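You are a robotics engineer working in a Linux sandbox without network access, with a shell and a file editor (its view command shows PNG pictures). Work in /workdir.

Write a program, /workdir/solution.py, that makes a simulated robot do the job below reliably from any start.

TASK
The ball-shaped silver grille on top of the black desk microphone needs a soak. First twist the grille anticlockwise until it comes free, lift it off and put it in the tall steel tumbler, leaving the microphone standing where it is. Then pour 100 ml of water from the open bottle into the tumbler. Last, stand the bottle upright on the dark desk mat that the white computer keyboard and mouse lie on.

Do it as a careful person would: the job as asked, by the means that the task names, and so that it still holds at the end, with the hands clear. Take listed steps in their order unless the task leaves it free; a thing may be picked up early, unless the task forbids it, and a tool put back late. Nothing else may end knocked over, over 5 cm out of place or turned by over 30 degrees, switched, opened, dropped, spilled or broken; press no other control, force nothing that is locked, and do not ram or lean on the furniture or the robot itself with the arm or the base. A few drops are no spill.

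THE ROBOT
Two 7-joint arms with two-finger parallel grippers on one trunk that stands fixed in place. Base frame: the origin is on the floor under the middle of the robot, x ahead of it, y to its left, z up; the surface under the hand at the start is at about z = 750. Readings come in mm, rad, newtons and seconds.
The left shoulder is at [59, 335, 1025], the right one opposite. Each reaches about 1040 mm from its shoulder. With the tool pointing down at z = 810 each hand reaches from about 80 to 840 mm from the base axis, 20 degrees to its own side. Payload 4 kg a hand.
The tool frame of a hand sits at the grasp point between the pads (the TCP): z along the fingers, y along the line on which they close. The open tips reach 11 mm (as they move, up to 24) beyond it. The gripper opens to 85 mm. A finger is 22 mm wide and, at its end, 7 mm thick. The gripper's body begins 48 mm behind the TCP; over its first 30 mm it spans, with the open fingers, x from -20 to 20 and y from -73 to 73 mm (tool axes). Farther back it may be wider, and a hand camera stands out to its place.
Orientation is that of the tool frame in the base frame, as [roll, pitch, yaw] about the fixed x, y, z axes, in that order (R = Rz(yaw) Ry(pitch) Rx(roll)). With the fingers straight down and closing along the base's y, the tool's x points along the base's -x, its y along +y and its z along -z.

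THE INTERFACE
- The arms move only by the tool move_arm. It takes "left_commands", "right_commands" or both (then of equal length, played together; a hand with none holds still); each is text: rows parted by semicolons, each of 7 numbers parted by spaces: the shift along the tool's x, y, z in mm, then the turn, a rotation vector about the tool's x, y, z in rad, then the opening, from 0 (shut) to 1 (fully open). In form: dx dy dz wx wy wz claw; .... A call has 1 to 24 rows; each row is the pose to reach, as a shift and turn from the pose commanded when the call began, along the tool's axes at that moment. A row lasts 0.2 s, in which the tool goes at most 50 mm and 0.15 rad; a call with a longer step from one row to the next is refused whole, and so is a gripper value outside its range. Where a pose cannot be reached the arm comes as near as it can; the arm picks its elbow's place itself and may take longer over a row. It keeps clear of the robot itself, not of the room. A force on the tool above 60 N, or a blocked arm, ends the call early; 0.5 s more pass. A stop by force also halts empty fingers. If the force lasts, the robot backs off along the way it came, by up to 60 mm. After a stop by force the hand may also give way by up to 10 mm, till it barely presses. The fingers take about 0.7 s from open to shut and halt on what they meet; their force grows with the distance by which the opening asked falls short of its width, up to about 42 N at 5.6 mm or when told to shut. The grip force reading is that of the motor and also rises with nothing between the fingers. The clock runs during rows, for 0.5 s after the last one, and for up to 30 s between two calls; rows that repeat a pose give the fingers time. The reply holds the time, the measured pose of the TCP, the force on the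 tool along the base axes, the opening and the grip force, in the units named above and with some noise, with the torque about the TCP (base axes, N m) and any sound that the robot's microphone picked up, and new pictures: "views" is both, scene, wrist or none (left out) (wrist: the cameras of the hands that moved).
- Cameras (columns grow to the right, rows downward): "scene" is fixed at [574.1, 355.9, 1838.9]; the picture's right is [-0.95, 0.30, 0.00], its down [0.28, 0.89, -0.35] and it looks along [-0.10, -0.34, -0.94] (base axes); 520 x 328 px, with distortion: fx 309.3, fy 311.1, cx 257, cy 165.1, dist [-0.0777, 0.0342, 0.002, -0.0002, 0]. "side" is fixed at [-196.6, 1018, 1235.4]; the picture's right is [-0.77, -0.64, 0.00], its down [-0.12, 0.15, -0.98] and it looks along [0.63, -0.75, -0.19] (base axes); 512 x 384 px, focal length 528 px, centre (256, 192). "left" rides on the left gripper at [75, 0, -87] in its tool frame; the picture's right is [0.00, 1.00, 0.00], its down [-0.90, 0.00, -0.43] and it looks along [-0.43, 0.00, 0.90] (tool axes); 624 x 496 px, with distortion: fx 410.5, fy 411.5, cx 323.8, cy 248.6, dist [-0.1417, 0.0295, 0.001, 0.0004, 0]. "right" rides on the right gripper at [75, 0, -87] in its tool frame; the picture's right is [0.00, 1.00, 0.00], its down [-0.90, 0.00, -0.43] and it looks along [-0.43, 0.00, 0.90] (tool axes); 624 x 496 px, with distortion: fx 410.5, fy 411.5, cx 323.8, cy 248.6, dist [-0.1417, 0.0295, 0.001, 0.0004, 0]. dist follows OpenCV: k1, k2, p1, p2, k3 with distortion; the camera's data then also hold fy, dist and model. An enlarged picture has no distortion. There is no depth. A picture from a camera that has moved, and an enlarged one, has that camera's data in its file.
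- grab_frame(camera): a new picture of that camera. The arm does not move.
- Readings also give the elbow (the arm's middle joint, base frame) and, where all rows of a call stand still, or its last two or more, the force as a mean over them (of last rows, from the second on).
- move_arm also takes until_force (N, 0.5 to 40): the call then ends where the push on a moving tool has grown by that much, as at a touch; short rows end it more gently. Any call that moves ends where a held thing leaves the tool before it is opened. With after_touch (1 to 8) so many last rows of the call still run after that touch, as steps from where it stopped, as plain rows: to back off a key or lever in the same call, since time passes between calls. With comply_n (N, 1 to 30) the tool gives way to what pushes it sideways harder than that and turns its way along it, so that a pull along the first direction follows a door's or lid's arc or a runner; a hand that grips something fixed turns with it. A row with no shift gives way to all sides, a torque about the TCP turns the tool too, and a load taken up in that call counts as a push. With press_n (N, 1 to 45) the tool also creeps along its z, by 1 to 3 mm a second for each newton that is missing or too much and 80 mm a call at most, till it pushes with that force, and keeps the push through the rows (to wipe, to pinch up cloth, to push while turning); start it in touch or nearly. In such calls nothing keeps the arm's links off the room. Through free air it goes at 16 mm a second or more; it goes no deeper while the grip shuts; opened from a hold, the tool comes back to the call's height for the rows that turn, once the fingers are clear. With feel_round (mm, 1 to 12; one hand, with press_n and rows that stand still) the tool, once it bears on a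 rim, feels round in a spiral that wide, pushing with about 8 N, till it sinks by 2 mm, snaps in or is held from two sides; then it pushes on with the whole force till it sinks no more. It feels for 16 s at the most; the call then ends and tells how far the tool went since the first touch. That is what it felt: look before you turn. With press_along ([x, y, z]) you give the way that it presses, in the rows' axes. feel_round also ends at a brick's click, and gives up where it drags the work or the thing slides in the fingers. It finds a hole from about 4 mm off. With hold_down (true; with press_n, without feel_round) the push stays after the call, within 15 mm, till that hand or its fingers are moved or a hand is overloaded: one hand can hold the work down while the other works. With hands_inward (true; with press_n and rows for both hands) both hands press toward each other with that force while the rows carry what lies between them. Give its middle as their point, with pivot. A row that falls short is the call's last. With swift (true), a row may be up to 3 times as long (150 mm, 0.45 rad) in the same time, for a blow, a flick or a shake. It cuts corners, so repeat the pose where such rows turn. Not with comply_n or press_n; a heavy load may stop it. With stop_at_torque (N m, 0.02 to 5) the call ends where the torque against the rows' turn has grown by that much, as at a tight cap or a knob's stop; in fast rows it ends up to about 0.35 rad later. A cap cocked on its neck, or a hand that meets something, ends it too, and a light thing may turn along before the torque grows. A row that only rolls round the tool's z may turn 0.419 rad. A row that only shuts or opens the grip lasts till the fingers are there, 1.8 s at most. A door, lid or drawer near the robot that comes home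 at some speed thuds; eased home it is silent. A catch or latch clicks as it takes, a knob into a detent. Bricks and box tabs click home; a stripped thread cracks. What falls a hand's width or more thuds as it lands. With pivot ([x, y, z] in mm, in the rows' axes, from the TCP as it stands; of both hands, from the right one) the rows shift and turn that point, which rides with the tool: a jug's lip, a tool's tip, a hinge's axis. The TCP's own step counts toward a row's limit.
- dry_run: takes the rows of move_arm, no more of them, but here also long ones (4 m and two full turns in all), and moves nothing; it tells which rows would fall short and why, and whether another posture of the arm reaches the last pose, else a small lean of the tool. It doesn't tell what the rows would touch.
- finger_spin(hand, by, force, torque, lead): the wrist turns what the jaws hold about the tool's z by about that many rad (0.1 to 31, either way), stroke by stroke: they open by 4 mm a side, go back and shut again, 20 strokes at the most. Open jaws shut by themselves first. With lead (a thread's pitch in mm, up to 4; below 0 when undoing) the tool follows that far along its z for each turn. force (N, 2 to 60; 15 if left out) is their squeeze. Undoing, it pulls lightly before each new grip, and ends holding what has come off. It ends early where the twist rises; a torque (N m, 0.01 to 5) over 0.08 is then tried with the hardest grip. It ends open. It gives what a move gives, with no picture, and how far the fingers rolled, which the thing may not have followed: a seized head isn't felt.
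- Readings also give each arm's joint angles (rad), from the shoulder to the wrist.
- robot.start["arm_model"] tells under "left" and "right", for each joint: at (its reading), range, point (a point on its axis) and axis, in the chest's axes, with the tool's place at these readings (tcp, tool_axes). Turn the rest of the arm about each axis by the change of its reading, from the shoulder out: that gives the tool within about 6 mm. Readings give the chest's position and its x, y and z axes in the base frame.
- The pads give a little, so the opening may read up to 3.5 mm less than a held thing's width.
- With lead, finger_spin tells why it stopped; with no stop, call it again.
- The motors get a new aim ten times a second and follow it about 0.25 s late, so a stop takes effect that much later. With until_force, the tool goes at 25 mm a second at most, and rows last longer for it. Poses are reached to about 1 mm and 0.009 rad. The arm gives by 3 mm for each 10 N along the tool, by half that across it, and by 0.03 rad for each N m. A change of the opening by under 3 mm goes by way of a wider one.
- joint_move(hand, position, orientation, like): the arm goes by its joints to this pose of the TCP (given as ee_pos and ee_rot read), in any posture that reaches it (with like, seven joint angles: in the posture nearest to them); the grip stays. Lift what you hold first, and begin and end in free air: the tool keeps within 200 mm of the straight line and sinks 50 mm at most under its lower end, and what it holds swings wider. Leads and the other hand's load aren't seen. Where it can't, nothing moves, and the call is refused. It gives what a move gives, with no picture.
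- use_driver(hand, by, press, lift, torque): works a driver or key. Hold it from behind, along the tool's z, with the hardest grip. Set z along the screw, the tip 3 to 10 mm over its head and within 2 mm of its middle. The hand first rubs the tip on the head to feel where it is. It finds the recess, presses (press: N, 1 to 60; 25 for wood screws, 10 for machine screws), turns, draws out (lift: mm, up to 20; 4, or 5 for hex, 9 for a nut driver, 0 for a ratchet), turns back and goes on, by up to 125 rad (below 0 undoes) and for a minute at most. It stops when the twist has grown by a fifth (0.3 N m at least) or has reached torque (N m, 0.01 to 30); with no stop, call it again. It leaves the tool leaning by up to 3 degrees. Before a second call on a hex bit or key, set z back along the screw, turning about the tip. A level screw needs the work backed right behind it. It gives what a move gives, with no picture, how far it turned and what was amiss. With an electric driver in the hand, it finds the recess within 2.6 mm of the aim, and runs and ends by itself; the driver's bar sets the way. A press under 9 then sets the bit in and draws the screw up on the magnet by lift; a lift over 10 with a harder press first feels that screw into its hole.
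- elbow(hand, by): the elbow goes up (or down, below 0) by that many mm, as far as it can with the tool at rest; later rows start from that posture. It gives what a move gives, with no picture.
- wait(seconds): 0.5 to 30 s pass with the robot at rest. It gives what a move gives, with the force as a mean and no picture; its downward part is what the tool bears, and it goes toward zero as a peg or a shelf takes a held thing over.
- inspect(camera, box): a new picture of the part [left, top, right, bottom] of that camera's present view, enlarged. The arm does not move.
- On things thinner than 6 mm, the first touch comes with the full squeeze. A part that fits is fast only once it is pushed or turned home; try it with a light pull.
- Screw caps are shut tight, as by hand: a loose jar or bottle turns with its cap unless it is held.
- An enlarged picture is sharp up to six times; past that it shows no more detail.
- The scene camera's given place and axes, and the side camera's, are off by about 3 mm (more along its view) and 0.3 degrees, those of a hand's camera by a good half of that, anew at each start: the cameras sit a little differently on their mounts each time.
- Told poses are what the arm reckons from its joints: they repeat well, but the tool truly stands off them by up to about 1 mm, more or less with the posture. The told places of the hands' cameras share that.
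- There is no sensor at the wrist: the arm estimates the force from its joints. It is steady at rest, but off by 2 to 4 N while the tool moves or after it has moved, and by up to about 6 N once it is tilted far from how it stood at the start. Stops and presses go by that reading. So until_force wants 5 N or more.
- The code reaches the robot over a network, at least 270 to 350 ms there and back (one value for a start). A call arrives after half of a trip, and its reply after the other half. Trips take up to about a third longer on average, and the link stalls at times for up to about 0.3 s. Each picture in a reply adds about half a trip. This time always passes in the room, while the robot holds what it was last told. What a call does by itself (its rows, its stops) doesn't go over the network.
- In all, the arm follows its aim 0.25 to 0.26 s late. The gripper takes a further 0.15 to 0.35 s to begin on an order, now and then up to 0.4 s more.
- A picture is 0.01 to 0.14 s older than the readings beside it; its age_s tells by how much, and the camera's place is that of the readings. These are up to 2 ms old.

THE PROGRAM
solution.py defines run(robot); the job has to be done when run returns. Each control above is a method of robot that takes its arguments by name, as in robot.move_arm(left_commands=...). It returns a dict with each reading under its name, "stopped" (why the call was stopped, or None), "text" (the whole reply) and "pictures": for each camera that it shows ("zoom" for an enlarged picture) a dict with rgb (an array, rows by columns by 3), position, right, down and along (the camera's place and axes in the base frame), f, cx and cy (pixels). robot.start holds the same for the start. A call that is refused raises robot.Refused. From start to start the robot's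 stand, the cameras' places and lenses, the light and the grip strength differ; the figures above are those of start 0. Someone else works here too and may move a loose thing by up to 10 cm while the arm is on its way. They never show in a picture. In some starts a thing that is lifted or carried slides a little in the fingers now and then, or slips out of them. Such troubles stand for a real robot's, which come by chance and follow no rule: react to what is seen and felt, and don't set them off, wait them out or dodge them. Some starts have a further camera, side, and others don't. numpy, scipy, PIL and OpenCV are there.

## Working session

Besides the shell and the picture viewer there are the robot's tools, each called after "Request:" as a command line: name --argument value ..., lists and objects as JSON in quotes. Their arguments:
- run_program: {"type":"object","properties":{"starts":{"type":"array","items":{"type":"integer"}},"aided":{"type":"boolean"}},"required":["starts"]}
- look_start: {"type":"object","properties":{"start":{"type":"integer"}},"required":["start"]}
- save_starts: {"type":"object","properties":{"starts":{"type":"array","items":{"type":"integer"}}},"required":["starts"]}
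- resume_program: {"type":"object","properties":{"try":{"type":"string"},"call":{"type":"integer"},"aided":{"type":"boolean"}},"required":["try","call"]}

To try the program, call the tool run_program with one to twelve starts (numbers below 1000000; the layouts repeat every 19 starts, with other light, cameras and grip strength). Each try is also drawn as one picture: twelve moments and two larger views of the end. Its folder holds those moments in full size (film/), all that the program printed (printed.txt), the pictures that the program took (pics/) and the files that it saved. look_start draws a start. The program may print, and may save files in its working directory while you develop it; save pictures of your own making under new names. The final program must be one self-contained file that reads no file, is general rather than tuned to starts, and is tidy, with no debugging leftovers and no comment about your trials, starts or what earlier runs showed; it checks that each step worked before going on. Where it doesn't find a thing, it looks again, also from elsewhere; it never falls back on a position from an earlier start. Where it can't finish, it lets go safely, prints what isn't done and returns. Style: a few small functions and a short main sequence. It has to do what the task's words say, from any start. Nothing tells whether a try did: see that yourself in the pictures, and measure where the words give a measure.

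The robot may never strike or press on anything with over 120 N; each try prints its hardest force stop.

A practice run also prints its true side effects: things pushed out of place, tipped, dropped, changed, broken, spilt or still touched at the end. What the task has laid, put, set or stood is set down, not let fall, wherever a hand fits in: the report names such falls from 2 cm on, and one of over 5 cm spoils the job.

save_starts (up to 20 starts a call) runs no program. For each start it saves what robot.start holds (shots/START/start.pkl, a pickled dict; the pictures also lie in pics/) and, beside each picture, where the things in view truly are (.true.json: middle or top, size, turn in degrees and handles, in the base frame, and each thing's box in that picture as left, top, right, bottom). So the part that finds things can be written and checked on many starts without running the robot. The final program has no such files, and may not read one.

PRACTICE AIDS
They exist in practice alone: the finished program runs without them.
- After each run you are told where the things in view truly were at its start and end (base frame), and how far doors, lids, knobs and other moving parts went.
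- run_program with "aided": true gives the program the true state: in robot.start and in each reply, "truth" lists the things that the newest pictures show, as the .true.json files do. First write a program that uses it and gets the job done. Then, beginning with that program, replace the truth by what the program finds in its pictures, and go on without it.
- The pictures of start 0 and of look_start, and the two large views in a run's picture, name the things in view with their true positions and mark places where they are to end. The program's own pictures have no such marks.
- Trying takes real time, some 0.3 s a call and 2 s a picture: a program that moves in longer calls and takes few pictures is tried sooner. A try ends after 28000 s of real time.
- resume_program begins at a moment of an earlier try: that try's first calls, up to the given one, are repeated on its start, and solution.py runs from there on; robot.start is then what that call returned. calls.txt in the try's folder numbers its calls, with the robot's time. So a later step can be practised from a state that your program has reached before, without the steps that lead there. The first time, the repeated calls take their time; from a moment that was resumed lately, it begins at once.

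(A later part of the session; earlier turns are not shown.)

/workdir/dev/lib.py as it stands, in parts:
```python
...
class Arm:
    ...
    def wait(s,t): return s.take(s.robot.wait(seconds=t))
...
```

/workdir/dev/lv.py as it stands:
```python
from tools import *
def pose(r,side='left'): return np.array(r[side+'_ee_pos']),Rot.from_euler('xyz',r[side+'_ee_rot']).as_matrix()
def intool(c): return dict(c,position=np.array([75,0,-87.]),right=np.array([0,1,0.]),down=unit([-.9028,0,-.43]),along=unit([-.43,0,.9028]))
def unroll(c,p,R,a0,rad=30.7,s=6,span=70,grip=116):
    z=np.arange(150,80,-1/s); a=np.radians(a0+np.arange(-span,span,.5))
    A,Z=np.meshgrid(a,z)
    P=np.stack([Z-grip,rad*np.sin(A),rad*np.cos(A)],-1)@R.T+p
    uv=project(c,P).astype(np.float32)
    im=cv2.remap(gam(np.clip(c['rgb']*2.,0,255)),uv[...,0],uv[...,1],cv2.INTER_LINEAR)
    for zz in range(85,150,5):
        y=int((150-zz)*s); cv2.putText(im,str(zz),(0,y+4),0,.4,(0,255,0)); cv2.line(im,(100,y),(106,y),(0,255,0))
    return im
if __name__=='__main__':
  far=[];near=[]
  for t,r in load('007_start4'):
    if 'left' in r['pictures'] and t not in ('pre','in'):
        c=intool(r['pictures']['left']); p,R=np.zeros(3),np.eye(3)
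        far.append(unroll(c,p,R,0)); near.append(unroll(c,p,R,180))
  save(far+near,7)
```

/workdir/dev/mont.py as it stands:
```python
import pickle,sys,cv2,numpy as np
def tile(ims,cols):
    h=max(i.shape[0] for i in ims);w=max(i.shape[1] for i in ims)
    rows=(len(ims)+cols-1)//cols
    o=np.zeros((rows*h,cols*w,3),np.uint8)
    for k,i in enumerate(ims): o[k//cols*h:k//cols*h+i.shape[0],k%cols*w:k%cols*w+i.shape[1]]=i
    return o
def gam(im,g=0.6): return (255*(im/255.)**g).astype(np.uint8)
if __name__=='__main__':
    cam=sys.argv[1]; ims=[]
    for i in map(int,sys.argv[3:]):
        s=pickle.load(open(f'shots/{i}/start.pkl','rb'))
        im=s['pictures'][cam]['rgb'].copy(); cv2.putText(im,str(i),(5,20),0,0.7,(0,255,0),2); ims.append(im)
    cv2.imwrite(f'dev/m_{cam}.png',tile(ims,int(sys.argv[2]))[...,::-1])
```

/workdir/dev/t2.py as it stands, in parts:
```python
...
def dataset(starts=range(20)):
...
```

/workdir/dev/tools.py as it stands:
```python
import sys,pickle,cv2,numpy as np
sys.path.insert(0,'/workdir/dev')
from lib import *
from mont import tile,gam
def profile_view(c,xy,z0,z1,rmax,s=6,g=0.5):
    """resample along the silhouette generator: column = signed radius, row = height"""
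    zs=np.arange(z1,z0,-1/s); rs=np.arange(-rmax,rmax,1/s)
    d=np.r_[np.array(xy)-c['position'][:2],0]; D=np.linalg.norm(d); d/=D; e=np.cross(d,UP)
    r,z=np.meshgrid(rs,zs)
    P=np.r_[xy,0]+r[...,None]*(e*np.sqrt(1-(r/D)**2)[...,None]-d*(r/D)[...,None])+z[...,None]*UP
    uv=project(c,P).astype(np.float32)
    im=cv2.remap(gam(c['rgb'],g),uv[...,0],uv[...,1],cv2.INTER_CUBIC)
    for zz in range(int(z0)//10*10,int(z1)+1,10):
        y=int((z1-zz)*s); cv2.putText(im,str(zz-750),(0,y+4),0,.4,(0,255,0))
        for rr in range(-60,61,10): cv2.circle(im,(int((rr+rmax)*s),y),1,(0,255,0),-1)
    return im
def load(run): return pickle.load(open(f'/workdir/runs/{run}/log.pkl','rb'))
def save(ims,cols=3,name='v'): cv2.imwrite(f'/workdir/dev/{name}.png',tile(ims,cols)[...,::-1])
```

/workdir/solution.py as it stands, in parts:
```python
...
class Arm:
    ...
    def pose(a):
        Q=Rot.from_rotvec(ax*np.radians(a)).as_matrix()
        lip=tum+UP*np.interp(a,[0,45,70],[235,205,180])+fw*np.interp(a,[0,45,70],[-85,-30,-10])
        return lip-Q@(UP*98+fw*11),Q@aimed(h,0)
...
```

```bash
cd /workdir; cat > dev/main.py <<'E'
"""Soak the microphone's grille in the tumbler, then stand the bottle on the desk mat.

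Lengths are in mm and angles in degrees. A thing's place is the middle of its foot.
"""
import warnings

import cv2
import numpy as np
from scipy import ndimage
from scipy.spatial.transform import Rotation

warnings.filterwarnings("ignore", "Gimbal lock")

UP = np.array([0.0, 0.0, 1.0])
DESK = 750.0
WORK_AREA = np.array([540.0, 0.0, DESK]), (260, 480)  # middle and half sizes
LEFT_SHOULDER = np.array([60.0, 330.0, DESK])  # seen from above
HAND_LENGTH = 305  # wrist to TCP
CLEAR = 350  # at this height a hand passes over all that stands on the desk
HAND_DOWN = [0, 0.5, 0, 1.6, 0, 1.1, 0]  # postures, as joint angles
HAND_AHEAD = [0.8, 0.6, 0, 1.9, 0, -0.7, 0]
HAND_ACROSS = [-0.3, 0.6, 0, 1.8, 1.7, -1.3, -0.5]

# Outlines: (kind, height, radius), for sides also the upper height and radius.
SHAPES = {
    "microphone": [("ring", 7, 61.6), ("front", 0, 62.2), ("ball", 187, 25),
                   ("sides", 80, 11.4, 150, 15.3)],
    "tumbler": [("ring", 159, 35), ("front", 151, 36.8), ("front", 0, 33),
                ("sides", 8, 33.7, 145, 36.8)],
    "bottle": [("blue", 199, 15.3), ("ring", 200, 15), ("ring", 139, 30.3), ("front", 110, 32),
               ("front", 67, 32.4), ("front", 3, 31.6), ("sides", 30, 32.4, 130, 32.4)],
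    "grille": [("ball", 24, 24.5)],
}
LEAST_FIT = {"microphone": 0.45, "tumbler": 0.5, "bottle": 0.34, "grille": 0.5}
GRILLE_WIDTH, GRILLE_GRIP, THREAD_PITCH = 51, 192, 2.0
HANDLE_WIDTH, HANDLE_GRIP = 27, 100
BOTTLE_WIDTH, BOTTLE_GRIP, BOTTLE_HEIGHT, BORE, MOUTH = 61, 105, 213, 30.7, 10.8
TUMBLER_HEIGHT = 160
LIFT = 26  # the carried bottle's foot above the desk
WANTED_ML = 100


class Trouble(Exception):
    """The job cannot go on."""


class Slipped(Trouble):
    """The held thing has shifted in the fingers or left them."""


# ---------------------------------------------------------------- geometry

def unit(v):
    return v / np.linalg.norm(v, axis=-1, keepdims=True)


def apart(a, b):
    return np.linalg.norm((a - b)[..., :2], axis=-1)


def toward(heading):
    return np.array([np.cos(np.radians(heading)), np.sin(np.radians(heading)), 0.0])


def bearing(v):
    return np.degrees(np.arctan2(v[1], v[0]))


def turned(axis, angle):
    return Rotation.from_rotvec(axis * np.radians(angle)).as_matrix()


def aimed(heading, dip=0):
    """Tool axes with the fingers along the heading, dipped down, and the camera on top."""
    side = np.cross(toward(heading), UP)
    return turned(side, -dip) @ np.column_stack([UP, side, toward(heading)])


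def easy_heading(place):
    """Heading of the level left hand at which its arm is half stretched."""
    far = apart(place, LEFT_SHOULDER)
    cosine = (far ** 2 + HAND_LENGTH ** 2 - 450 ** 2) / (2 * far * HAND_LENGTH)
    return bearing(place - LEFT_SHOULDER) - np.degrees(np.arccos(np.clip(cosine, -1, 1)))


def free_heading(place, others, wish):
    """Heading near the wish at which the level left hand reaches the place past the others."""
    def cost(heading):
        hand = place - np.outer(np.arange(0, HAND_LENGTH + 110, 10), toward(heading))
        crowding = sum(max(0, 135 - apart(hand, other).min()) for other in others)
        folding = max(0, 300 - apart(hand[-1], LEFT_SHOULDER))
        return abs(heading - wish) + 3 * crowding + 3 * folding
    return min(wish + np.arange(-45, 46, 3), key=cost)


# ---------------------------------------------------------------- hands

class Hand:
    """One arm, moved by poses in the base frame."""

    def __init__(self, robot, side):
        self.robot, self.side, self.claw, self.held = robot, side, 1.0, 0
        self.read(robot.start)

    def read(self, reply):
        self.at = np.array(reply[self.side + "_ee_pos"], float)
        self.axes = Rotation.from_euler("xyz", reply[self.side + "_ee_rot"]).as_matrix()
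        self.opening = reply[self.side + "_opening"]
        self.wrist = np.degrees(reply[self.side + "_joint angles"][-1])
        return reply["stopped"]

    def picture(self):
        return self.robot.grab_frame(camera=self.side)["pictures"][self.side]

    def rest(self, seconds):
        self.read(self.robot.wait(seconds=seconds))

    def follow(self, poses, **options):
        """Go through the poses, one a row. Returns whether a touch ended the move."""
        rows = [[*self.axes.T @ (at - self.at), *Rotation.from_matrix(self.axes.T @ axes).as_rotvec(),
                 self.claw] for at, axes in poses]
        options[self.side + "_commands"] = ";".join(" ".join(f"{v:.4f}" for v in row) for row in rows)
        stopped = self.read(self.robot.move_arm(**options))
        if stopped and self.held:
            self.rest(0.5)
        if self.opening < self.held - 10:
            self.held = 0
            raise Slipped(f"the {self.side} hand lost its hold")
        if stopped and "until_force" not in options:
            raise (Slipped if self.held else Trouble)(stopped)
        return bool(stopped)

    def move(self, at, axes=None, step=35, **options):
        """Go straight to a pose, by about step mm a row. Returns whether a touch ended the move."""
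        axes = self.axes if axes is None else axes
        turn = Rotation.from_matrix(axes @ self.axes.T).as_rotvec()
        count = int(min(23, max(np.linalg.norm(at - self.at) / step, np.linalg.norm(turn) / 0.12))) + 1
        touched = self.follow([(self.at + (at - self.at) * t, Rotation.from_rotvec(turn * t).as_matrix() @ self.axes)
                               for t in np.arange(1, count + 1) / count], **options)
        if not touched and np.linalg.norm(at - self.at) > 20:
            raise Trouble(f"the {self.side} hand cannot reach {at.round()}")
        return touched

    def settle(self, at, axes=None, step=35):
        """Move, and take out the error that is left."""
        self.move(at, axes, step)
        self.move(at, axes)

    def swing(self, at, axes, posture):
        stopped = self.read(self.robot.joint_move(
            hand=self.side, position=at.tolist(), like=posture,
            orientation=Rotation.from_matrix(axes).as_euler("xyz").tolist()))
        if stopped:
            raise Trouble(stopped)

    def roll(self, angle):
        steps = np.linspace(0, angle, int(abs(angle) / 20) + 2)[1:]
        self.follow([(self.at, self.axes @ turned(UP, a)) for a in steps])

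    def set_claw(self, claw):
        self.claw, self.held = claw, 0
        self.follow([(self.at, self.axes)])

    def grip(self, width):
        """Shut the fingers. Returns whether they hold something of that width, else opens them."""
        self.set_claw(0)
        if abs(self.opening - width) < 7:
            self.held = self.opening
        else:
            self.set_claw(1)
        return bool(self.held)

    def heading(self):
        return bearing(np.cross(UP, self.axes[:, 1]))

    def rise(self):
        dip = max(30, np.degrees(np.arcsin(np.clip(-self.axes[2, 2], -1, 1))))
        self.move(np.append(self.at[:2], DESK + CLEAR), aimed(self.heading(), dip))

    def withdraw(self):
        self.set_claw(1)
        self.move(self.at - 100 * self.axes[:, 2], step=25)


# ---------------------------------------------------------------- seeing

def project(picture, points):
    frame = np.column_stack([picture["right"], picture["down"], picture["along"]])
    x, y, depth = np.moveaxis((points - picture["position"]) @ frame, -1, 0)
    x, y = x / np.maximum(depth, 1), y / np.maximum(depth, 1)
    k1, k2, p1, p2, k3 = picture.get("dist", np.zeros(5))
    rr = np.minimum(x * x + y * y, 2)
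    gain = 1 + rr * (k1 + rr * (k2 + rr * k3))
    u = x * gain + 2 * p1 * x * y + p2 * (rr + 2 * x * x)
    v = y * gain + 2 * p2 * x * y + p1 * (rr + 2 * y * y)
    return np.stack([picture["cx"] + picture["f"] * u,
                     picture["cy"] + picture.get("fy", picture["f"]) * v], -1).astype(np.float32)


def sample(image, pixels):
    return cv2.remap(image, pixels[..., 0], pixels[..., 1], cv2.INTER_LINEAR)


def shades(picture, blur):
    """The picture's logarithm, in which contrast does not depend on the light."""
    return np.log(cv2.GaussianBlur(picture["rgb"].astype(np.float32), (0, 0), blur) + 12)


def features(picture, blur):
    """For each pixel: the edge's direction as a double-angle vector, and how blue it is."""
    image = shades(picture, blur)
    slope = cv2.Sobel(image, -1, 1, 0) + 1j * cv2.Sobel(image, -1, 0, 1)
    power = (np.abs(slope) ** 2).sum(2)
    edge = (slope ** 2).sum(2) / (power + 4 * np.median(power) + 1e-6)
    blue = image[..., 1] + image[..., 2] - 2 * image[..., 0]
    return np.dstack([edge.real, edge.imag, np.clip(blue - np.median(blue), 0, 1)]).astype(np.float32)


def outline(shape, places, eye):
    """The lines that a round thing standing at each of the places shows to the eye."""
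    away = unit((places[:, None] - eye) * [1, 1, 0] + 1e-6)
    side = np.cross(away, UP)
    for kind, height, radius, *top in shape:
        middle = places[:, None] + UP * height
        if kind == "sides":
            t = np.linspace(0, 1, 13)[:, None]
            for out in (side, -side):
                yield kind, middle + UP * (top[0] - height) * t + out * (radius + (top[1] - radius) * t)
        else:
            a = np.radians(np.arange(-180, 1 if kind in ("front", "blue") else 181, 12))[:, None]
            across = unit(np.cross(middle - eye, side)) if kind == "ball" else away
            yield kind, middle + radius * (side * np.cos(a) + across * np.sin(a))


def fit(shape, places, views):
    """How well the views show the shape at each place: 1 for one perfect view, about 0 for none."""
    total = 0
    for picture, maps in views:
        marks = []
        for kind, line in outline(shape, places, picture["position"]):
            pixels = project(picture, line)
            run = np.diff(pixels, axis=1) @ [1, 1j] + 1e-9
            seen = sample(maps, (pixels[:, 1:] + pixels[:, :-1]) / 2)
            marks.append(2 * seen[..., 2] if kind == "blue" else -(seen @ [1, 1j, 0] * run.conj() / run).real)
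        total = total + np.maximum(np.hstack(marks).mean(1), 0) ** 4
    return total ** 0.25


def grid(middle, span, step):
    xs, ys = (np.arange(-s, s + step / 2, step) for s in np.broadcast_to(span, 2))
    return middle + np.stack(np.meshgrid(xs, ys, [0]), -1).reshape(-1, 3)


def best_fit(shape, pictures, middle, span):
    """The best score and place of the shape within span of the middle, found coarse to fine."""
    coarse, fine = ([(p, features(p, blur)) for p in pictures] for blur in (2.0, 1.0))
    places = grid(middle, span, 4)
    scores = np.concatenate([fit(shape, part, coarse) for part in np.array_split(places, len(places) // 2000 + 1)])
    found = []
    for _ in range(6):
        place = places[scores.argmax()]
        scores[apart(places, place) < 10] = -1
        for reach, step in ((7, 1), (1, 0.25)):
            near = grid(place, reach, step)
            score = fit(shape, near, fine)
            place = near[score.argmax()]
        found.append((score.max(), place))
    return max(found, key=lambda pair: pair[0])


def locate(name, pictures, middle=WORK_AREA[0], span=WORK_AREA[1]):
    score, place = best_fit(SHAPES[name], pictures, middle, span)
    return place if score >= LEAST_FIT[name] else None


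def mat_spots(picture):
    """Places on the mat, midway between its front edge and the white keyboard, or None."""
    xs, ys = np.arange(450.0, 1100), np.arange(-200.0, 600, 4)
    gray = shades(picture, 0.6).mean(2)
    edges = []
    for slope in np.arange(-0.1, 0.1, 0.004):
        points = np.dstack(np.broadcast_arrays(xs[:, None] + slope * ys, ys, DESK + 2))
        top = sample(gray, project(picture, points))
        groove = np.clip(np.minimum(top[:-8], top[8:]) - top[4:-4], -0.1, 0.2)[:350].mean(1)
        row = groove.argmax() + 4
        edges.append((groove.max() - np.median(groove), points[row], top[row:row + 290]))
    depth, edge, behind = max(edges, key=lambda e: e[0])
    white = ndimage.uniform_filter(behind, (9, 3)) > np.median(behind[:100]) + 0.7
    gap = white.argmax(0)
    keyboard = ndimage.binary_opening(gap > 140, np.ones(50))
    free = ndimage.binary_erosion(keyboard, np.ones(15))
    if depth < 0.03 or not free.any():
        return None
    return (edge + np.outer(gap / 2, [1, 0, 0]))[free]


def bottle_wall(hand, picture, heights, radius, facing):
    """The held bottle's wall unrolled: a row for each height; facing 0 is the far side."""
    around = np.radians(facing + np.arange(-36, 37, 1.5))
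    local = np.broadcast_arrays(heights[:, None] - BOTTLE_GRIP, radius * np.sin(around), radius * np.cos(around))
    return sample(shades(picture, 1.0), project(picture, np.dstack(local) @ hand.axes.T + hand.at))


def label_top(hand, picture):
    """Height of the dark line at the label's top, which tells how the bottle sits in the hand."""
    heights = np.arange(96, 126, 0.25)
    line, above = (bottle_wall(hand, picture, heights + dz, 32, 180)[..., 0] for dz in (-0.7, 0.9))
    return heights[np.median(above - line, axis=1).argmax()]


def water_level(hand, picture):
    """Height at which the water's even surface ends on the held bottle's far wall."""
    heights = np.arange(85, 155, 0.25)
    beyond, rim, inner = (np.mean([bottle_wall(hand, picture, heights + dz, BORE, 0) for dz in band], 0)
                          for band in ((0.5, 1, 1.5, 2, 2.5), (-0.5, -1, -1.5, -2, -2.5), range(-22, -4, 3)))
    step = np.linalg.norm(beyond - inner, axis=2) - np.linalg.norm(rim - inner, axis=2)
    return heights[np.median(step, axis=1).argmax()]


# ---------------------------------------------------------------- pouring

def kept_ml(tilt):
    """What stays in the bottle at this tilt: its volume below the lip."""
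    z = np.arange(1.5, BOTTLE_HEIGHT)
    radius = np.interp(z, [1, 8, 136, 145, 188, BOTTLE_HEIGHT], [BORE - 5, BORE, BORE, BORE - 2, 12.3, MOUTH])
    s = np.clip((MOUTH - (BOTTLE_HEIGHT - z) / np.tan(np.radians(tilt))) / radius, -1, 1)
    return (radius ** 2 * (np.arccos(s) - s * np.sqrt(1 - s * s))).sum() / 1000


def tilt_keeping(ml):
    tilts = np.arange(95, 55, -0.5)
    return np.interp(ml, [kept_ml(t) for t in tilts], tilts)


def pour_pose(tumbler, tilt):
    """Pose of the left hand: the bottle beside the tumbler when upright, its lip over it when tilted."""
    heading = easy_heading(tumbler)
    ahead = np.cross(toward(heading), UP)
    lip = (tumbler + ahead * np.interp(tilt, [0, 45, 68], [-110, -35, -8])
           + UP * np.interp(tilt, [15, 45, 70], [BOTTLE_HEIGHT + LIFT, 212, TUMBLER_HEIGHT + 22]))
    lean = turned(toward(heading), tilt)
    return lip - lean @ (UP * (BOTTLE_HEIGHT - BOTTLE_GRIP) + ahead * MOUTH), lean @ aimed(heading)


# ---------------------------------------------------------------- the job

class Job:
    def __init__(self, robot):
        self.robot = robot
        self.left, self.right = Hand(robot, "left"), Hand(robot, "right")
        self.places = {}
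        self.mat = None  # free places on the mat
        self.seat = None  # the label's height as seen right after gripping the bottle
        self.full = None  # ml in the bottle before pouring
        self.tilt_error = 0.0  # how much more tilt the bottle needs than its shape suggests

    def search(self, hand, name, detect):
        """Run the detector where the hand is, then from other points above, till it finds the thing."""
        middle = np.append(hand.at[:2], max(hand.at[2], DESK + CLEAR))
        for shift in (None, (-50, 0, 40), (40, 70, 0), (40, -70, 0), (-70, -70, 0), (-70, 70, 0)):
            if shift:
                hand.move(middle + shift)
            found = detect()
            if found is not None:
                return found
        raise Trouble(f"the {name} is nowhere to be seen")

    def find(self, hand, name):
        self.places[name] = self.search(hand, name, lambda: locate(name, [self.left.picture(), self.right.picture()]))

    def confirm(self, hand, name):
        """Whether this hand's camera sees the thing where it was; refines its place."""
        place = locate(name, [hand.picture()], self.places[name], 8)
        if place is not None:
            self.places[name] = place
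        return place is not None

    def others(self, name):
        return [place for other, place in self.places.items() if other != name]

    def survey(self):
        pictures = [self.left.picture(), self.right.picture()]
        self.mat = self.search(self.left, "desk mat", lambda: mat_spots(self.left.picture()))
        for name, hand in (("microphone", self.right), ("tumbler", self.left), ("bottle", self.left)):
            self.places[name] = locate(name, pictures)
            if self.places[name] is None:
                self.find(hand, name)

    def take_from_side(self, name, height, width, wish, posture=None):
        """Grip a standing thing with the level left hand, looking at each stage of the way."""
        hand = self.left
        for _ in range(5):
            heading = free_heading(self.places[name], self.others(name), wish(self.places[name]))
            for back, up, dip in ((100, CLEAR, 30), (100, height + 25, 4), (62, height, 0)):
                at = self.places[name] - toward(heading) * back + UP * up
                if posture:
                    hand.swing(at, aimed(heading, dip), posture)
                    posture = None
                else:
                    hand.move(at, aimed(heading, dip))
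                if not self.confirm(hand, name):
                    break
            else:
                hand.settle(self.places[name] + UP * height, aimed(heading), step=15)
                if hand.grip(width):
                    return
                hand.withdraw()
            hand.rise()
            self.find(hand, name)
        raise Trouble(f"the {name} could not be gripped")

    def unscrew_grille(self):
        hand = self.right
        hand.swing(self.places["microphone"] + UP * CLEAR + [40, -130, 0], aimed(-90, 90), HAND_DOWN)
        self.find(hand, "microphone")
        self.take_from_side("microphone", HANDLE_GRIP, HANDLE_WIDTH, lambda place: -45, HAND_AHEAD)
        hand.move(self.places["microphone"] + UP * 280, aimed(-90, 90))
        sights = []
        for angle in (-180, 180):  # opposite views cancel the error of the camera's mount
            self.confirm(hand, "microphone")
            sights.append(self.places["microphone"])
            hand.roll(angle)
        self.places["microphone"] = np.mean(sights, 0)
        hand.settle(self.places["microphone"] + UP * GRILLE_GRIP, aimed(-90, 90), step=15)
        for _ in range(3):
            why = hand.read(self.robot.finger_spin(hand="right", by=-14, force=25, torque=1.5, lead=-THREAD_PITCH))
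            if why and "come off" in why:
                break
        else:
            raise Trouble("the grille does not come free")
        hand.claw, hand.held = 0, hand.opening

    def pick_up_grille(self):
        """Find the fallen grille and grip it from above, with the camera turned away from its neighbours."""
        hand = self.right
        self.find(hand, "grille")
        grille = self.places["grille"]
        nearest = min(self.others("grille"), key=lambda place: apart(place, grille))
        axes = aimed(bearing(grille - nearest), 90)
        hand.swing(grille + UP * 300, axes, HAND_DOWN)
        hand.move(grille + UP * 130, axes)
        if self.confirm(hand, "grille"):
            hand.move(self.places["grille"] + UP * 29, axes, step=10, until_force=10)
            hand.grip(GRILLE_WIDTH - 2)
        del self.places["grille"]

    def carry_grille(self):
        """Bring the held grille into the tumbler's mouth, as deep as the fingers go, and let go."""
        hand = self.right
        hand.move(np.append(hand.at[:2], DESK + 260), step=12)
        hand.roll(hand.wrist)
        for _ in range(4):
            for back, up in ((20, 270), (10, 225)):
                hand.move(self.places["tumbler"] + [-back, 0, up], aimed(0, 90))
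                if not self.confirm(hand, "tumbler"):
                    break
            else:
                hand.move(self.places["tumbler"] + UP * (TUMBLER_HEIGHT + 45), aimed(0, 90))
                hand.move(self.places["tumbler"] + UP * (TUMBLER_HEIGHT + 23), step=5, until_force=7)
                hand.set_claw(0.72)
                return
            hand.rise()
            self.find(hand, "tumbler")
        raise Trouble("the tumbler does not stay in view")

    def grille_is_in(self):
        """Look straight down into the tumbler."""
        self.right.move(self.places["tumbler"] + [-60, 0, 280], aimed(0, 80))
        return locate("grille", [self.right.picture()], self.places["tumbler"] + UP * 4, 4) is not None

    def put_grille_in(self):
        for _ in range(4):
            try:
                if not self.right.held:
                    self.pick_up_grille()
                if self.right.held:
                    self.carry_grille()
            except Slipped as slip:
                print("The grille slipped:", slip)
            if self.left.held:
                self.left.withdraw()
                self.left.rise()
                self.left.swing(np.array([450, 330, DESK + CLEAR]), aimed(-85, 30), HAND_ACROSS)
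            if not self.right.held:
                self.right.rise()
                self.right.claw = 1
                if self.grille_is_in():
                    return
        raise Trouble("the grille is not in the tumbler")

    def take_bottle(self):
        hand = self.left
        self.find(hand, "bottle")
        self.take_from_side("bottle", BOTTLE_GRIP, BOTTLE_WIDTH, easy_heading)
        self.seat = label_top(hand, hand.picture())
        hand.move(hand.at + UP * LIFT, step=9)

    def carry_bottle(self, goal, heading):
        """Carry the bottle low and upright, round the tumbler on the hand's side."""
        hand, tumbler = self.left, self.places["tumbler"]
        ends = [[(bearing(at - tumbler) - h) % 360 + h, apart(at, tumbler), h]
                for at, h in ((hand.at, hand.heading()), (goal, heading))]
        count = int(np.clip(apart(hand.at, goal) / 8, 3, 24))
        eased = (1 - np.cos(np.pi * np.arange(1, count + 1) / count)) / 2
        hand.follow([(tumbler + toward(angle) * far + UP * (BOTTLE_GRIP + LIFT), aimed(h))
                     for angle, far, h in np.outer(1 - eased, ends[0]) + np.outer(eased, ends[1])])

    def set_bottle_down(self):
        hand = self.left
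        if hand.held:
            hand.move(hand.at, aimed(bearing(hand.axes[:, 2])))
            hand.move(np.append(hand.at[:2], DESK + BOTTLE_GRIP - 2), step=2, until_force=8)
        self.places["bottle"] = np.append(hand.at[:2], DESK)
        hand.withdraw()
        hand.rise()

    def gauge(self):
        """The ml in the upright, held bottle."""
        hand = self.left
        hand.rest(1.0)
        picture = hand.picture()
        slide = label_top(hand, picture) - self.seat
        if abs(slide) > 4:
            raise Slipped("it sits differently in the fingers")
        return np.pi * BORE ** 2 * (water_level(hand, picture) - slide - 2) / 1000

    def tip_bottle(self, tilt):
        """Tilt the bottle over the tumbler, let it run dry at that tilt, and right it again."""
        hand, tumbler = self.left, self.places["tumbler"]
        try:
            hand.follow([pour_pose(tumbler, t) for t in np.linspace(5, 70, 14)])
            hand.follow([pour_pose(tumbler, t) for t in np.linspace(70, tilt, 16)])
            hand.move(*pour_pose(tumbler, tilt))
            hand.rest(4.0)
        finally:
            reached = np.degrees(np.arccos(np.clip(hand.axes[2, 0], -1, 1)))
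            hand.follow([pour_pose(tumbler, t) for t in reached * (1 - np.linspace(0, 1, 21)[1:] ** 1.3)])
        return reached

    def pour_rest(self):
        """Pour in rounds, each short of the mark and corrected by the level that the last one left."""
        reached = None
        for _ in range(7):
            if not self.confirm(self.right, "tumbler"):
                self.find(self.right, "tumbler")
            tumbler = self.places["tumbler"]
            self.carry_bottle(pour_pose(tumbler, 0)[0], easy_heading(tumbler))
            content = self.gauge()
            self.full = self.full or content
            missing = WANTED_ML - (self.full - content)
            if missing < 5:
                print(f"Poured {self.full - content:.0f} ml.")
                return
            if reached:
                self.tilt_error = reached - tilt_keeping(content)
            share = missing - 30 if missing > 60 else missing
            reached = None
            if self.confirm(self.right, "tumbler"):
                reached = self.tip_bottle(tilt_keeping(content - share) + self.tilt_error)
        raise Trouble("too little water comes out")

    def stand_on_mat(self):
        spot = min(self.mat, key=lambda s: apart(s, self.left.at)
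                   + 10 * sum(max(0, 200 - apart(s, other)) for other in self.others("bottle")))
        self.carry_bottle(spot, free_heading(spot, self.others("bottle"), easy_heading(spot)))
        self.set_bottle_down()
        self.find(self.left, "bottle")
        if apart(self.mat, self.places["bottle"]).min() > 50:
            raise Slipped("it does not stand on the mat")

    def with_bottle(self, action):
        """Do the action with the bottle in hand, gripping it anew whenever it slips."""
        for _ in range(5):
            try:
                if not self.left.held:
                    self.take_bottle()
                return action()
            except Slipped as slip:
                print("The bottle slipped:", slip)
                self.set_bottle_down()
        raise Trouble("the bottle keeps slipping")

    def pour_water(self):
        self.right.move(self.places["tumbler"] + [-20, -110, CLEAR], aimed(0, 80))
        self.with_bottle(self.pour_rest)

    def put_bottle_away(self):
        self.with_bottle(self.stand_on_mat)

    def let_go(self):
        """Set down what the hands hold and draw them back."""
        for hand in (self.right, self.left):
            try:
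                if hand.held:
                    hand.move(np.append(hand.at[:2], DESK + 25), step=5, until_force=8)
                hand.withdraw()
            except (Trouble, self.robot.Refused) as trouble:
                print(f"The {hand.side} hand could not draw back:", trouble)


def run(robot):
    job = Job(robot)
    steps = [("find the things", job.survey),
             ("unscrew the grille", job.unscrew_grille),
             ("put the grille in the tumbler", job.put_grille_in),
             ("pour the water", job.pour_water),
             ("stand the bottle on the mat", job.put_bottle_away)]
    for index, (_, step) in enumerate(steps):
        try:
            step()
        except (Trouble, robot.Refused) as trouble:
            job.let_go()
            print(f"Stopped: {trouble}. Not done: {', '.join(name for name, _ in steps[index:])}.")
            return
    print("Done.")
E
cat > dev/t3.py <<'E'
from t2 import dataset,N,load,pickle
import numpy as np, main as M
from lv import intool
np.set_printoptions(precision=1)
for i in range(20):
    s=pickle.load(open(f'/workdir/shots/{i}/start.pkl','rb')); m=M.mat_spots(s['pictures']['left']); print(i,None if m is None else (m[0][:2].round().tolist(),m[-1][:2].round().tolist()),end='; ')
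print()
class H: at=np.array([-11.,0,0]); axes=np.eye(3)
for t,r in load('007_start4'):
    if 'left' in r['pictures'] and t not in ('pre','in'):
        c=intool(r['pictures']['left']); print(t,M.label_top(H,c),M.water_level(H,c))
D=dataset(range(0,20,2))
for n in N:
    o=[]
    for p,T in D:
        tr=np.append(T[n],750); s,pl=M.best_fit(M.SHAPES[n],[p],tr,4)
        g=M.grid(*M.WORK_AREA,3); v=[(p,M.features(p,1.))]
        sc=np.concatenate([M.fit(M.SHAPES[n],a,v) for a in np.array_split(g,30)]); o.append('%.2f/%.2f'%(s,sc[M.apart(g,tr)>15].max()))
    print(n,*o)
print([round(M.best_fit(M.SHAPES['grille'],[p],*M.WORK_AREA)[0],2).item() for p,T in D])
E
python3 dev/t3.py
```

```text
0 ([702.0, 136.0], [722.0, 504.0]); 1 ([746.0, 36.0], [766.0, 340.0]); 2 ([747.0, 92.0], [764.0, 400.0]); 3 ([700.0, 140.0], [716.0, 396.0]); 4 ([748.0, 36.0], [767.0, 376.0]); 5 ([749.0, 88.0], [767.0, 396.0]); 6 ([699.0, 140.0], [718.0, 488.0]); 7 ([745.0, 40.0], [765.0, 368.0]); 8 ([748.0, 88.0], [768.0, 404.0]); 9 ([698.0, 140.0], [718.0, 480.0]); 10 ([750.0, 36.0], [771.0, 400.0]); 11 ([748.0, 88.0], [764.0, 380.0]); 12 ([747.0, 40.0], [771.0, 380.0]); 13 ([753.0, 88.0], [766.0, 456.0]); 14 ([745.0, 40.0], [749.0, 400.0]); 15 ([748.0, 88.0], [769.0, 444.0]); 16 ([750.0, 88.0], [763.0, 460.0]); 17 ([749.0, 96.0], [768.0, 404.0]); 18 ([750.0, 92.0], [768.0, 392.0]); 19 ([699.0, 136.0], [718.0, 440.0]); 
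up 115.0 141.75
a0 115.0 141.5
a76 115.0 141.5
a79 115.0 132.5
a81 115.0 120.0
a83 115.0 106.0
a85 115.0 113.5
microphone 0.25/0.25 0.71/0.32 0.34/0.31 0.72/0.23 0.26/0.29 0.76/0.32 0.61/0.27 0.74/0.26 0.65/0.27 0.70/0.21 0.22/0.24 0.62/0.30 0.62/0.27 0.73/0.28 0.16/0.24 0.74/0.30 0.54/0.28 0.72/0.30 0.34/0.33 0.68/0.30 0.81/0.60 0.73/0.25
tumbler 0.84/0.31 0.78/0.37 0.78/0.33 0.78/0.35 0.72/0.30 0.72/0.41 0.83/0.38 0.69/0.37 0.89/0.36 0.76/0.29 0.83/0.31 0.79/0.33 0.78/0.37 0.72/0.34 0.80/0.34 0.83/0.38 0.73/0.40 0.83/0.38 0.80/0.34 0.81/0.37 0.64/0.45 0.74/0.51
bottle 0.63/0.31 0.35/0.29 0.63/0.31 0.27/0.28 0.57/0.28 0.32/0.30 0.58/0.30 0.28/0.30 0.66/0.34 0.26/0.27 0.65/0.32 0.68/0.30 0.55/0.32 0.62/0.33 0.66/0.30 0.62/0.31 0.56/0.29 0.26/0.32 0.68/0.33 0.59/0.30 0.73/0.41 0.68/0.45
[0.67, 0.6, 0.77, 0.67, 0.7, 0.7, 0.71, 0.62, 0.7, 0.57, 0.78, 0.59, 0.69, 0.6, 0.68, 0.6, 0.55, 0.64, 0.8, 0.57, 0.61, 0.44]
```

```bash
cd /workdir; cat > dev/ed.py <<'E'
def edit(*pairs,f='/workdir/dev/main.py'):
    s=open(f).read()
    for a,b in zip(pairs[::2],pairs[1::2]):
        assert s.count(a)==1,(s.count(a),a); s=s.replace(a,b)
    open(f,'w').write(s)
E
cd dev; python3 - <<'E'
from ed import edit
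edit('{"microphone": 0.45, "tumbler": 0.5, "bottle": 0.34,','{"microphone": 0.46, "tumbler": 0.5, "bottle": 0.45,',
'def water_level(hand, picture):','def water_level(hand, picture, low, high):',
'heights = np.arange(85, 155, 0.25)','heights = np.arange(low, high, 0.25)',
'''        return np.pi * BORE ** 2 * (water_level(hand, picture) - slide - 2) / 1000
''','''        window = self.content / ML_PER_MM + FLOOR + np.array([-10, 12]) if self.content else np.array([114, 155])
        self.content = (water_level(hand, picture, *window + slide) - slide - FLOOR) * ML_PER_MM
        return self.content
''',
'TUMBLER_HEIGHT = 160\n','ML_PER_MM, FLOOR = np.pi * BORE ** 2 / 1000, 2\nTUMBLER_HEIGHT = 160\n',
'        self.tilt_error = 0.0','        self.content = None  # ml that it should hold now\n        self.tilt_error = 0.0',
'                reached = self.tip_bottle(tilt_keeping(content - share) + self.tilt_error)','                self.content -= share\n                reached = self.tip_bottle(tilt_keeping(self.content) + self.tilt_error)')
E
cat > wrap.py <<'E'


# ---- practice logging
import pickle, time
np.set_printoptions(precision=1, suppress=True, linewidth=200)
_LOG=[]; _OUT=open('trace.txt','w')
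def _p(*a): print(*a,file=_OUT,flush=True)
class _Proxy:
    def __init__(s,r): s.r=r; s.start=r.start; s.Refused=r.Refused; s.n=0; s.last={}; s.pose=r.start; s.t0=time.time()
    def __getattr__(s,k):
        def f(**kw):
            s.n+=1; assert s.n<330,'call cap'
            r=getattr(s.r,k)(**kw)
            side=kw.get('hand') or ('right' if 'right_commands' in kw else 'left')
            if k=='grab_frame':
                _LOG.append((str(s.n),dict(r,pose={a:b for a,b in s.pose.items() if '_ee_' in a}))); _p(s.n,'pic',kw['camera'])
            else:
                s.pose=r
                _p(s.n,'%.0f'%r['t'],k[:6],side[0],np.array(r[side+'_ee_pos']),'F',np.array(r[side+'_wrist_force']).round(),'o',r[side+'_opening'],r[side+'_grasp_force'],'q',np.array(r[side+'_joint angles']),' | '.join(l for l in r['text'].split('\n') if not l.startswith(('left','right','chest','t:'))))
            for t in r.get('truth',[]):
                if t['name'] in ('desk microphone','water bottle','steel tumbler','microphone grille','lid'):
                    v=(t['centre'],t.get('tilt'))
                    if s.last.get(t['name'])!=v: s.last[t['name']]=v; _p('      TRUE',t['name'],*v)
            return r
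        return f
def _trace(name,fmt):
    g=globals()[name]
    def f(*a):
        r=g(*a); _p('    ',name,fmt(a,r)); return r
    globals()[name]=f
_trace('best_fit',lambda a,r:f"{[k for k in SHAPES if SHAPES[k] is a[0]]} {r[0]:.2f} {r[1]}")
_trace('label_top',lambda a,r:r); _trace('water_level',lambda a,r:f'{r} in {np.array(a[2:])}'); _trace('tilt_keeping',lambda a,r:f'{a[0]:.0f} {r:.2f}')
_run=run
def run(robot):
    p=_Proxy(robot)
    try: _run(p)
    finally: pickle.dump(_LOG,open('log.pkl','wb')); print('calls',p.n,'pics',len(_LOG),'real',round(time.time()-p.t0))
E
cd ..; cat dev/main.py dev/wrap.py > solution.py
```

```text
(no output)
```

Request:
run_program --starts '[0,1,2]' --aided true

```text
start 0: the program ran to its end; ended at 133 s after 53 calls; force stops 0; side effects: none; picture: runs/008_start0/film.png
truly, at the start (base frame, mm): desk microphone middle [470.0, -180.0, 840.0], turned -90.0 degrees; water bottle middle [470.0, 200.0, 856.0], turned -90.0 degrees; steel tumbler middle [500.0, 50.0, 830.0], turned -90.0 degrees; desk mat middle [766.0, 305.0, 751.0], turned -91.0 degrees; microphone grille middle [470.0, -180.0, 939.0], turned -90.0 degrees; lid middle [400.0, 300.0, 756.0], turned -90.0 degrees; microphone plug middle [350.0, -100.0, 759.0], turned 0.0 degrees; microphone lead middle [473.0, -241.0, 768.0]
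truly, at the end (base frame, mm): desk microphone middle [470.0, -178.0, 840.0], turned -90.0 degrees; water bottle middle [470.0, 200.0, 856.0], turned -90.0 degrees; steel tumbler middle [501.0, 50.0, 830.0], turned -90.0 degrees; desk mat middle [766.0, 305.0, 751.0], turned -91.0 degrees; microphone plug middle [350.0, -100.0, 759.0], turned 0.0 degrees; microphone lead middle [473.0, -240.0, 768.0]; microphone grille middle [501.0, 55.0, 777.0], turned 15.0 degrees; lid middle [400.0, 300.0, 756.0], turned -90.0 degrees; session sheet middle [774.0, -262.0, 753.0], its own corners [[630.0, -151.0, 753.0], [621.0, -360.0, 750.0], [918.0, -374.0, 750.0], [927.0, -164.0, 753.0]], 100% lying open; number pad comma key middle [808.0, 123.0, 759.0], slid to -0.0 (shut 0.0, open 2.0); number pad point key middle [808.0, 142.0, 759.0], slid to -0.0 (shut 0.0, open 2.0); computer mouse middle [837.0, 40.0, 767.0], turned -112.0 degrees; number pad zero key middle [808.0, 170.0, 759.0], slid to -0.0 (shut 0.0, open 2.0)
truly, parts that move: number pad comma key slides from 0 (shut) to 2 (open) mm: -0 at the start, -0 to -0 on the way, -0 at the end; number pad point key slides from 0 (shut) to 2 (open) mm: -0 at the start, -0 to -0 on the way, -0 at the end; number pad zero key slides from 0 (shut) to 2 (open) mm: -0 at the start, -0 to -0 on the way, -0 at the end; number pad ok key slides from 0 (shut) to 2 (open) mm: -0 at the start, -0 to -0 on the way, -0 at the end; number pad three key slides from 0 (shut) to 2 (open) mm: -0 at the start, -0 to -0 on the way, -0 at the end; arrow right key slides from 0 (shut) to 2 (open) mm: -0 at the start, -0 to -0 on the way, -0 at the end
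Stopped: the tumbler does not stay in view. Not done: put the grille in the tumbler, pour the water, stand the bottle on the mat.
calls 53 pics 22 real 176

start 1: the program ran to its end; ended at 127 s after 53 calls; force stops 0; side effects: none; picture: runs/008_start1/film.png
truly, at the start (base frame, mm): desk microphone middle [520.0, -280.0, 840.0], turned -90.0 degrees; water bottle middle [520.0, 100.0, 856.0], turned -90.0 degrees; steel tumbler middle [550.0, -50.0, 830.0], turned -90.0 degrees; desk mat middle [816.0, 205.0, 751.0], turned -91.0 degrees; microphone grille middle [520.0, -280.0, 939.0], turned -90.0 degrees; lid middle [450.0, 200.0, 756.0], turned -90.0 degrees; microphone plug middle [400.0, -200.0, 759.0], turned 0.0 degrees
truly, at the end (base frame, mm): desk microphone middle [520.0, -280.0, 840.0], turned -90.0 degrees; water bottle middle [520.0, 100.0, 856.0], turned -90.0 degrees; steel tumbler middle [550.0, -50.0, 830.0], turned -90.0 degrees; desk mat middle [816.0, 205.0, 751.0], turned -91.0 degrees; microphone plug middle [400.0, -200.0, 759.0], turned 0.0 degrees; microphone lead middle [523.0, -340.0, 768.0]; microphone grille middle [556.0, -51.0, 775.0], turned -3.0 degrees; lid middle [450.0, 200.0, 756.0], turned -90.0 degrees; session sheet middle [824.0, -362.0, 753.0], its own corners [[680.0, -251.0, 753.0], [671.0, -460.0, 750.0], [968.0, -474.0, 750.0], [977.0, -264.0, 753.0]], 100% lying open; number pad comma key middle [858.0, 23.0, 759.0], slid to -0.0 (shut 0.0, open 2.0); number pad point key middle [858.0, 42.0, 759.0], slid to -0.0 (shut 0.0, open 2.0); computer mouse middle [887.0, -60.0, 767.0], turned -112.0 degrees; number pad zero key middle [858.0, 70.0, 759.0], slid to -0.0 (shut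 0.0, open 2.0); number pad ok key middle [876.0, 23.0, 760.0], slid to -0.0 (shut 0.0, open 2.0)
truly, parts that move: mouse button slides from 0 (shut) to 1 (open) mm: -0 at the start, -0 to -0 on the way, -0 at the end; number pad comma key slides from 0 (shut) to 2 (open) mm: -0 at the start, -0 to -0 on the way, -0 at the end; number pad point key slides from 0 (shut) to 2 (open) mm: -0 at the start, -0 to -0 on the way, -0 at the end; number pad zero key slides from 0 (shut) to 2 (open) mm: -0 at the start, -0 to -0 on the way, -0 at the end; number pad ok key slides from 0 (shut) to 2 (open) mm: -0 at the start, -0 to -0 on the way, -0 at the end; number pad three key slides from 0 (shut) to 2 (open) mm: -0 at the start, -0 to -0 on the way, -0 at the end; arrow right key slides from 0 (shut) to 2 (open) mm: -0 at the start, -0 to -0 on the way, -0 at the end
Stopped: the tumbler does not stay in view. Not done: put the grille in the tumbler, pour the water, stand the bottle on the mat.
calls 53 pics 22 real 178

start 2: the program ran to its end; ended at 127 s after 53 calls; force stops 0; side effects: none; picture: runs/008_start2/film.png
truly, at the start (base frame, mm): desk microphone middle [520.0, -230.0, 840.0], turned -90.0 degrees; water bottle middle [520.0, 150.0, 856.0], turned -90.0 degrees; steel tumbler middle [550.0, 0.0, 830.0], turned -90.0 degrees; desk mat middle [816.0, 255.0, 751.0], turned -91.0 degrees; microphone grille middle [520.0, -230.0, 939.0], turned -90.0 degrees; microphone plug middle [400.0, -150.0, 759.0], turned 0.0 degrees; microphone lead middle [523.0, -291.0, 768.0]; lid middle [450.0, 250.0, 756.0], turned -90.0 degrees
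truly, at the end (base frame, mm): desk microphone middle [520.0, -230.0, 840.0], turned -90.0 degrees; water bottle middle [520.0, 150.0, 856.0], turned -90.0 degrees; steel tumbler middle [549.0, 0.0, 830.0], turned -90.0 degrees; desk mat middle [816.0, 255.0, 751.0], turned -91.0 degrees; microphone plug middle [400.0, -150.0, 759.0], turned 0.0 degrees; microphone lead middle [523.0, -291.0, 768.0]; microphone grille middle [548.0, -3.0, 775.0], turned -24.0 degrees; lid middle [450.0, 250.0, 756.0], turned -90.0 degrees; session sheet middle [824.0, -312.0, 753.0], its own corners [[680.0, -201.0, 753.0], [671.0, -410.0, 750.0], [968.0, -424.0, 750.0], [977.0, -214.0, 753.0]], 100% lying open; computer mouse middle [887.0, -10.0, 767.0], turned -112.0 degrees; number pad zero key middle [858.0, 120.0, 759.0], slid to -0.0 (shut 0.0, open 2.0)
truly, parts that move: number pad zero key slides from 0 (shut) to 2 (open) mm: -0 at the start, -0 to -0 on the way, -0 at the end; mouse button slides from 0 (shut) to 1 (open) mm: -0 at the start, -0 to -0 on the way, -0 at the end; right ctrl key slides from 0 (shut) to 2 (open) mm: -0 at the start, -0 to -0 on the way, -0 at the end; menu key slides from 0 (shut) to 2 (open) mm: -0 at the start, -0 to -0 on the way, -0 at the end
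Stopped: the tumbler does not stay in view. Not done: put the grille in the tumbler, pour the water, stand the bottle on the mat.
calls 53 pics 22 real 179
```

```bash
cd /workdir; grep -v ' pic ' runs/008_start0/trace.txt | head -56 | cut -c1-170; cat > dev/show.py <<'E'
from tools import *
ims=[]
for a in sys.argv[1:]:
    if '_start' in a: L=dict(load(a)); run=a; continue
    for k,c in L[a]['pictures'].items():
        im=cv2.resize(gam(c['rgb']),None,fx=.7,fy=.7,interpolation=cv2.INTER_AREA); cv2.putText(im,f'{run} {a}',(5,20),0,.5,(0,255,0),1); ims.append(im)
save(ims,min(3,len(ims)))
E
grep ' pic ' runs/008_start0/trace.txt | tr '\n' ' '
```

```text
      TRUE desk microphone [470.0, -180.0, 840.0] 0
      TRUE water bottle [470.0, 200.0, 856.0] 0
      TRUE steel tumbler [500.0, 50.0, 830.0] 0
      TRUE microphone grille [470.0, -180.0, 939.0] 0
      TRUE lid [400.0, 300.0, 756.0] 0
     best_fit ['microphone'] 0.70 [ 467.8 -180.2  750. ]
     best_fit ['tumbler'] 0.90 [499.8  48.8 750. ]
     best_fit ['bottle'] 0.64 [470.2 197.8 750. ]
4 15 joint_ r [ 507.5 -310.3 1100.3] F [ 1. -1.  2.] o 85.1 0.2 q [ 0.7  0.4  1.   1.3 -0.4  1.6 -1.3] 
     best_fit ['microphone'] 0.69 [ 468.5 -181.8  750. ]
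7 29 joint_ l [ 382.  -131.7 1099.8] F [-1.  2.  0.] o 85.1 0.1 q [ 2.3  0.5  1.4  2.   0.4  0.1 -1. ] 
     best_fit ['microphone'] 0.65 [ 468.2 -178.2  750. ]
9 37 move_a l [ 382.  -129.4  875.7] F [-0.  0.  1.] o 85.1 0.0 q [ 1.1  1.2 -0.4  2.2  2.4  1.9 -3.1] 
     best_fit ['microphone'] 0.77 [ 469.2 -180.   750. ]
11 39 move_a l [ 416.3 -149.7  849.8] F [-2.  2.  0.] o 85.1 0.0 q [ 1.1  1.3 -0.3  2.1  2.5  1.9 -3.1] 
     best_fit ['microphone'] 0.50 [ 468.8 -179.5  750. ]
13 41 move_a l [ 468.  -179.5  849.8] F [-3.  3. -0.] o 85.1 0.2 q [ 1.   1.3 -0.2  2.   2.6  1.7 -3. ] 
14 42 move_a l [ 469.3 -178.8  850.1] F [-4.  0. -1.] o 85.1 0.0 q [ 1.   1.3 -0.2  2.   2.6  1.7 -3. ] 
15 44 move_a l [ 468.7 -179.5  850. ] F [-4. -1. -0.] o 27.2 41.4 q [ 1.   1.3 -0.2  2.   2.6  1.7 -3. ] 
      TRUE desk microphone [471.0, -179.0, 840.0] 0
      TRUE microphone grille [471.0, -179.0, 939.0] 0
16 46 move_a r [ 468.6 -179.3 1029.9] F [ 2. -1.  1.] o 85.1 0.0 q [ 1.   0.4  1.   1.5 -0.3  1.4 -1.6] 
     best_fit ['microphone'] 0.39 [ 469.8 -180.5  750. ]
18 50 move_a r [ 469.3 -179.7 1029.9] F [ 1. -3.  2.] o 85.1 0.0 q [-0.4  0.8 -1.5  1.5  0.8  1.6  0.5] 
     best_fit ['microphone'] 0.32 [ 468.5 -178.8  750. ]
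20 53 move_a r [ 469.1 -179.1 1029.8] F [ 2. -3.  2.] o 85.1 0.1 q [ 1.   0.4  1.   1.6 -0.4  1.4 -1.6] 
21 56 move_a r [ 468.8 -180.1  941.5] F [ 3. -2.  2.] o 85.1 0.2 q [ 1.   0.5  0.9  1.7 -0.4  1.1 -1.5] 
22 56 move_a r [ 467.6 -179.5  941.8] F [ 1. -2.  0.] o 85.1 0.1 q [ 1.   0.5  0.9  1.7 -0.4  1.1 -1.5] 
23 86 finger r [ 469.6 -179.7  951.2] F [ 2. -0.  0.] o 50.8 41.5 q [-0.3  0.6 -1.   1.7  0.6  1.2  3. ] fingers rolled: -8.552 | strokes: 3 | stopped: it has come off it
      TRUE desk microphone [470.0, -178.0, 840.0] 0
      TRUE microphone grille [470.0, -179.0, 947.0] 0
24 88 move_a r [ 469.3 -179.9 1009.7] F [ 2. -2.  2.] o 50.8 41.7 q [-0.4  0.6 -1.2  1.5  0.6  1.4  2.9] 
      TRUE microphone grille [470.0, -179.0, 1005.0] 0
25 91 move_a r [ 469.7 -179.1 1010.1] F [ 1. -1.  1.] o 50.8 41.8 q [ 1.   0.4  1.   1.6 -0.4  1.3  0.9] 
      TRUE desk microphone [470.0, -179.0, 840.0] 0
      TRUE microphone grille [469.0, -179.0, 1005.0] 1
26 94 move_a r [ 480.3   48.7 1018.3] F [-1. -3.  0.] o 50.8 41.4 q [ 1.2  0.8  1.1  1.  -0.7  1.6 -0.3] 
      TRUE microphone grille [480.0, 49.0, 1014.0] 1
      TRUE microphone grille [479.0, 49.0, 1014.0] 1
     best_fit ['tumbler'] 0.43 [497.2  50.8 750. ]
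28 96 move_a r [ 480.6   47.9 1101.3] F [ 1.  0. -0.] o 50.8 41.8 q [ 1.1  0.8  1.1  0.8 -0.7  1.8 -0.4] 
      TRUE microphone grille [480.0, 48.0, 1097.0] 1
      TRUE microphone grille [480.0, 48.0, 1096.0] 0
      TRUE desk microphone [470.0, -178.0, 840.0] 0
     best_fit ['tumbler'] 0.51 [497.  51. 750.]
31 99 move_a r [ 476.6   50.6 1019.4] F [ 2. -3.  2.] o 50.8 41.2 q [ 1.2  0.8  1.1  1.1 -0.7  1.6 -0.3] 
      TRUE microphone grille [476.0, 51.0, 1015.0] 0
     best_fit ['tumbler'] 0.45 [497.5  49.8 750. ]
33 101 move_a r [ 477.2   50.8 1100. ] F [ 1.  0. -1.] o 50.8 41.9 q [ 1.1  0.8  1.1  0.8 -0.7  1.8 -0.4] 
      TRUE microphone grille [477.0, 51.0, 1096.0] 1
      TRUE microphone grille [477.0, 51.0, 1095.0] 1
     best_fit ['tumbler'] 0.53 [497.2  49.  750. ]
36 104 move_a r [ 477.2   49.  1020.2] F [ 2. -1.  0.] o 50.8 41.3 q [ 1.2  0.8  1.1  1.1 -0.7  1.6 -0.3] 
      TRUE microphone grille [476.0, 49.0, 1016.0] 1
      TRUE microphone grille [476.0, 50.0, 1015.0] 1
     best_fit ['tumbler'] 0.40 [497.5  49.8 750. ]
1 pic left 2 pic right 3 pic left 5 pic left 6 pic right 8 pic left 10 pic left 12 pic left 17 pic right 19 pic right 27 pic right 29 pic left 30 pic right 32 pic right 34 pic left 35 pic right 37 pic right 39 pic left 40 pic right 42 pic right 44 pic left 45 pic right 
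```

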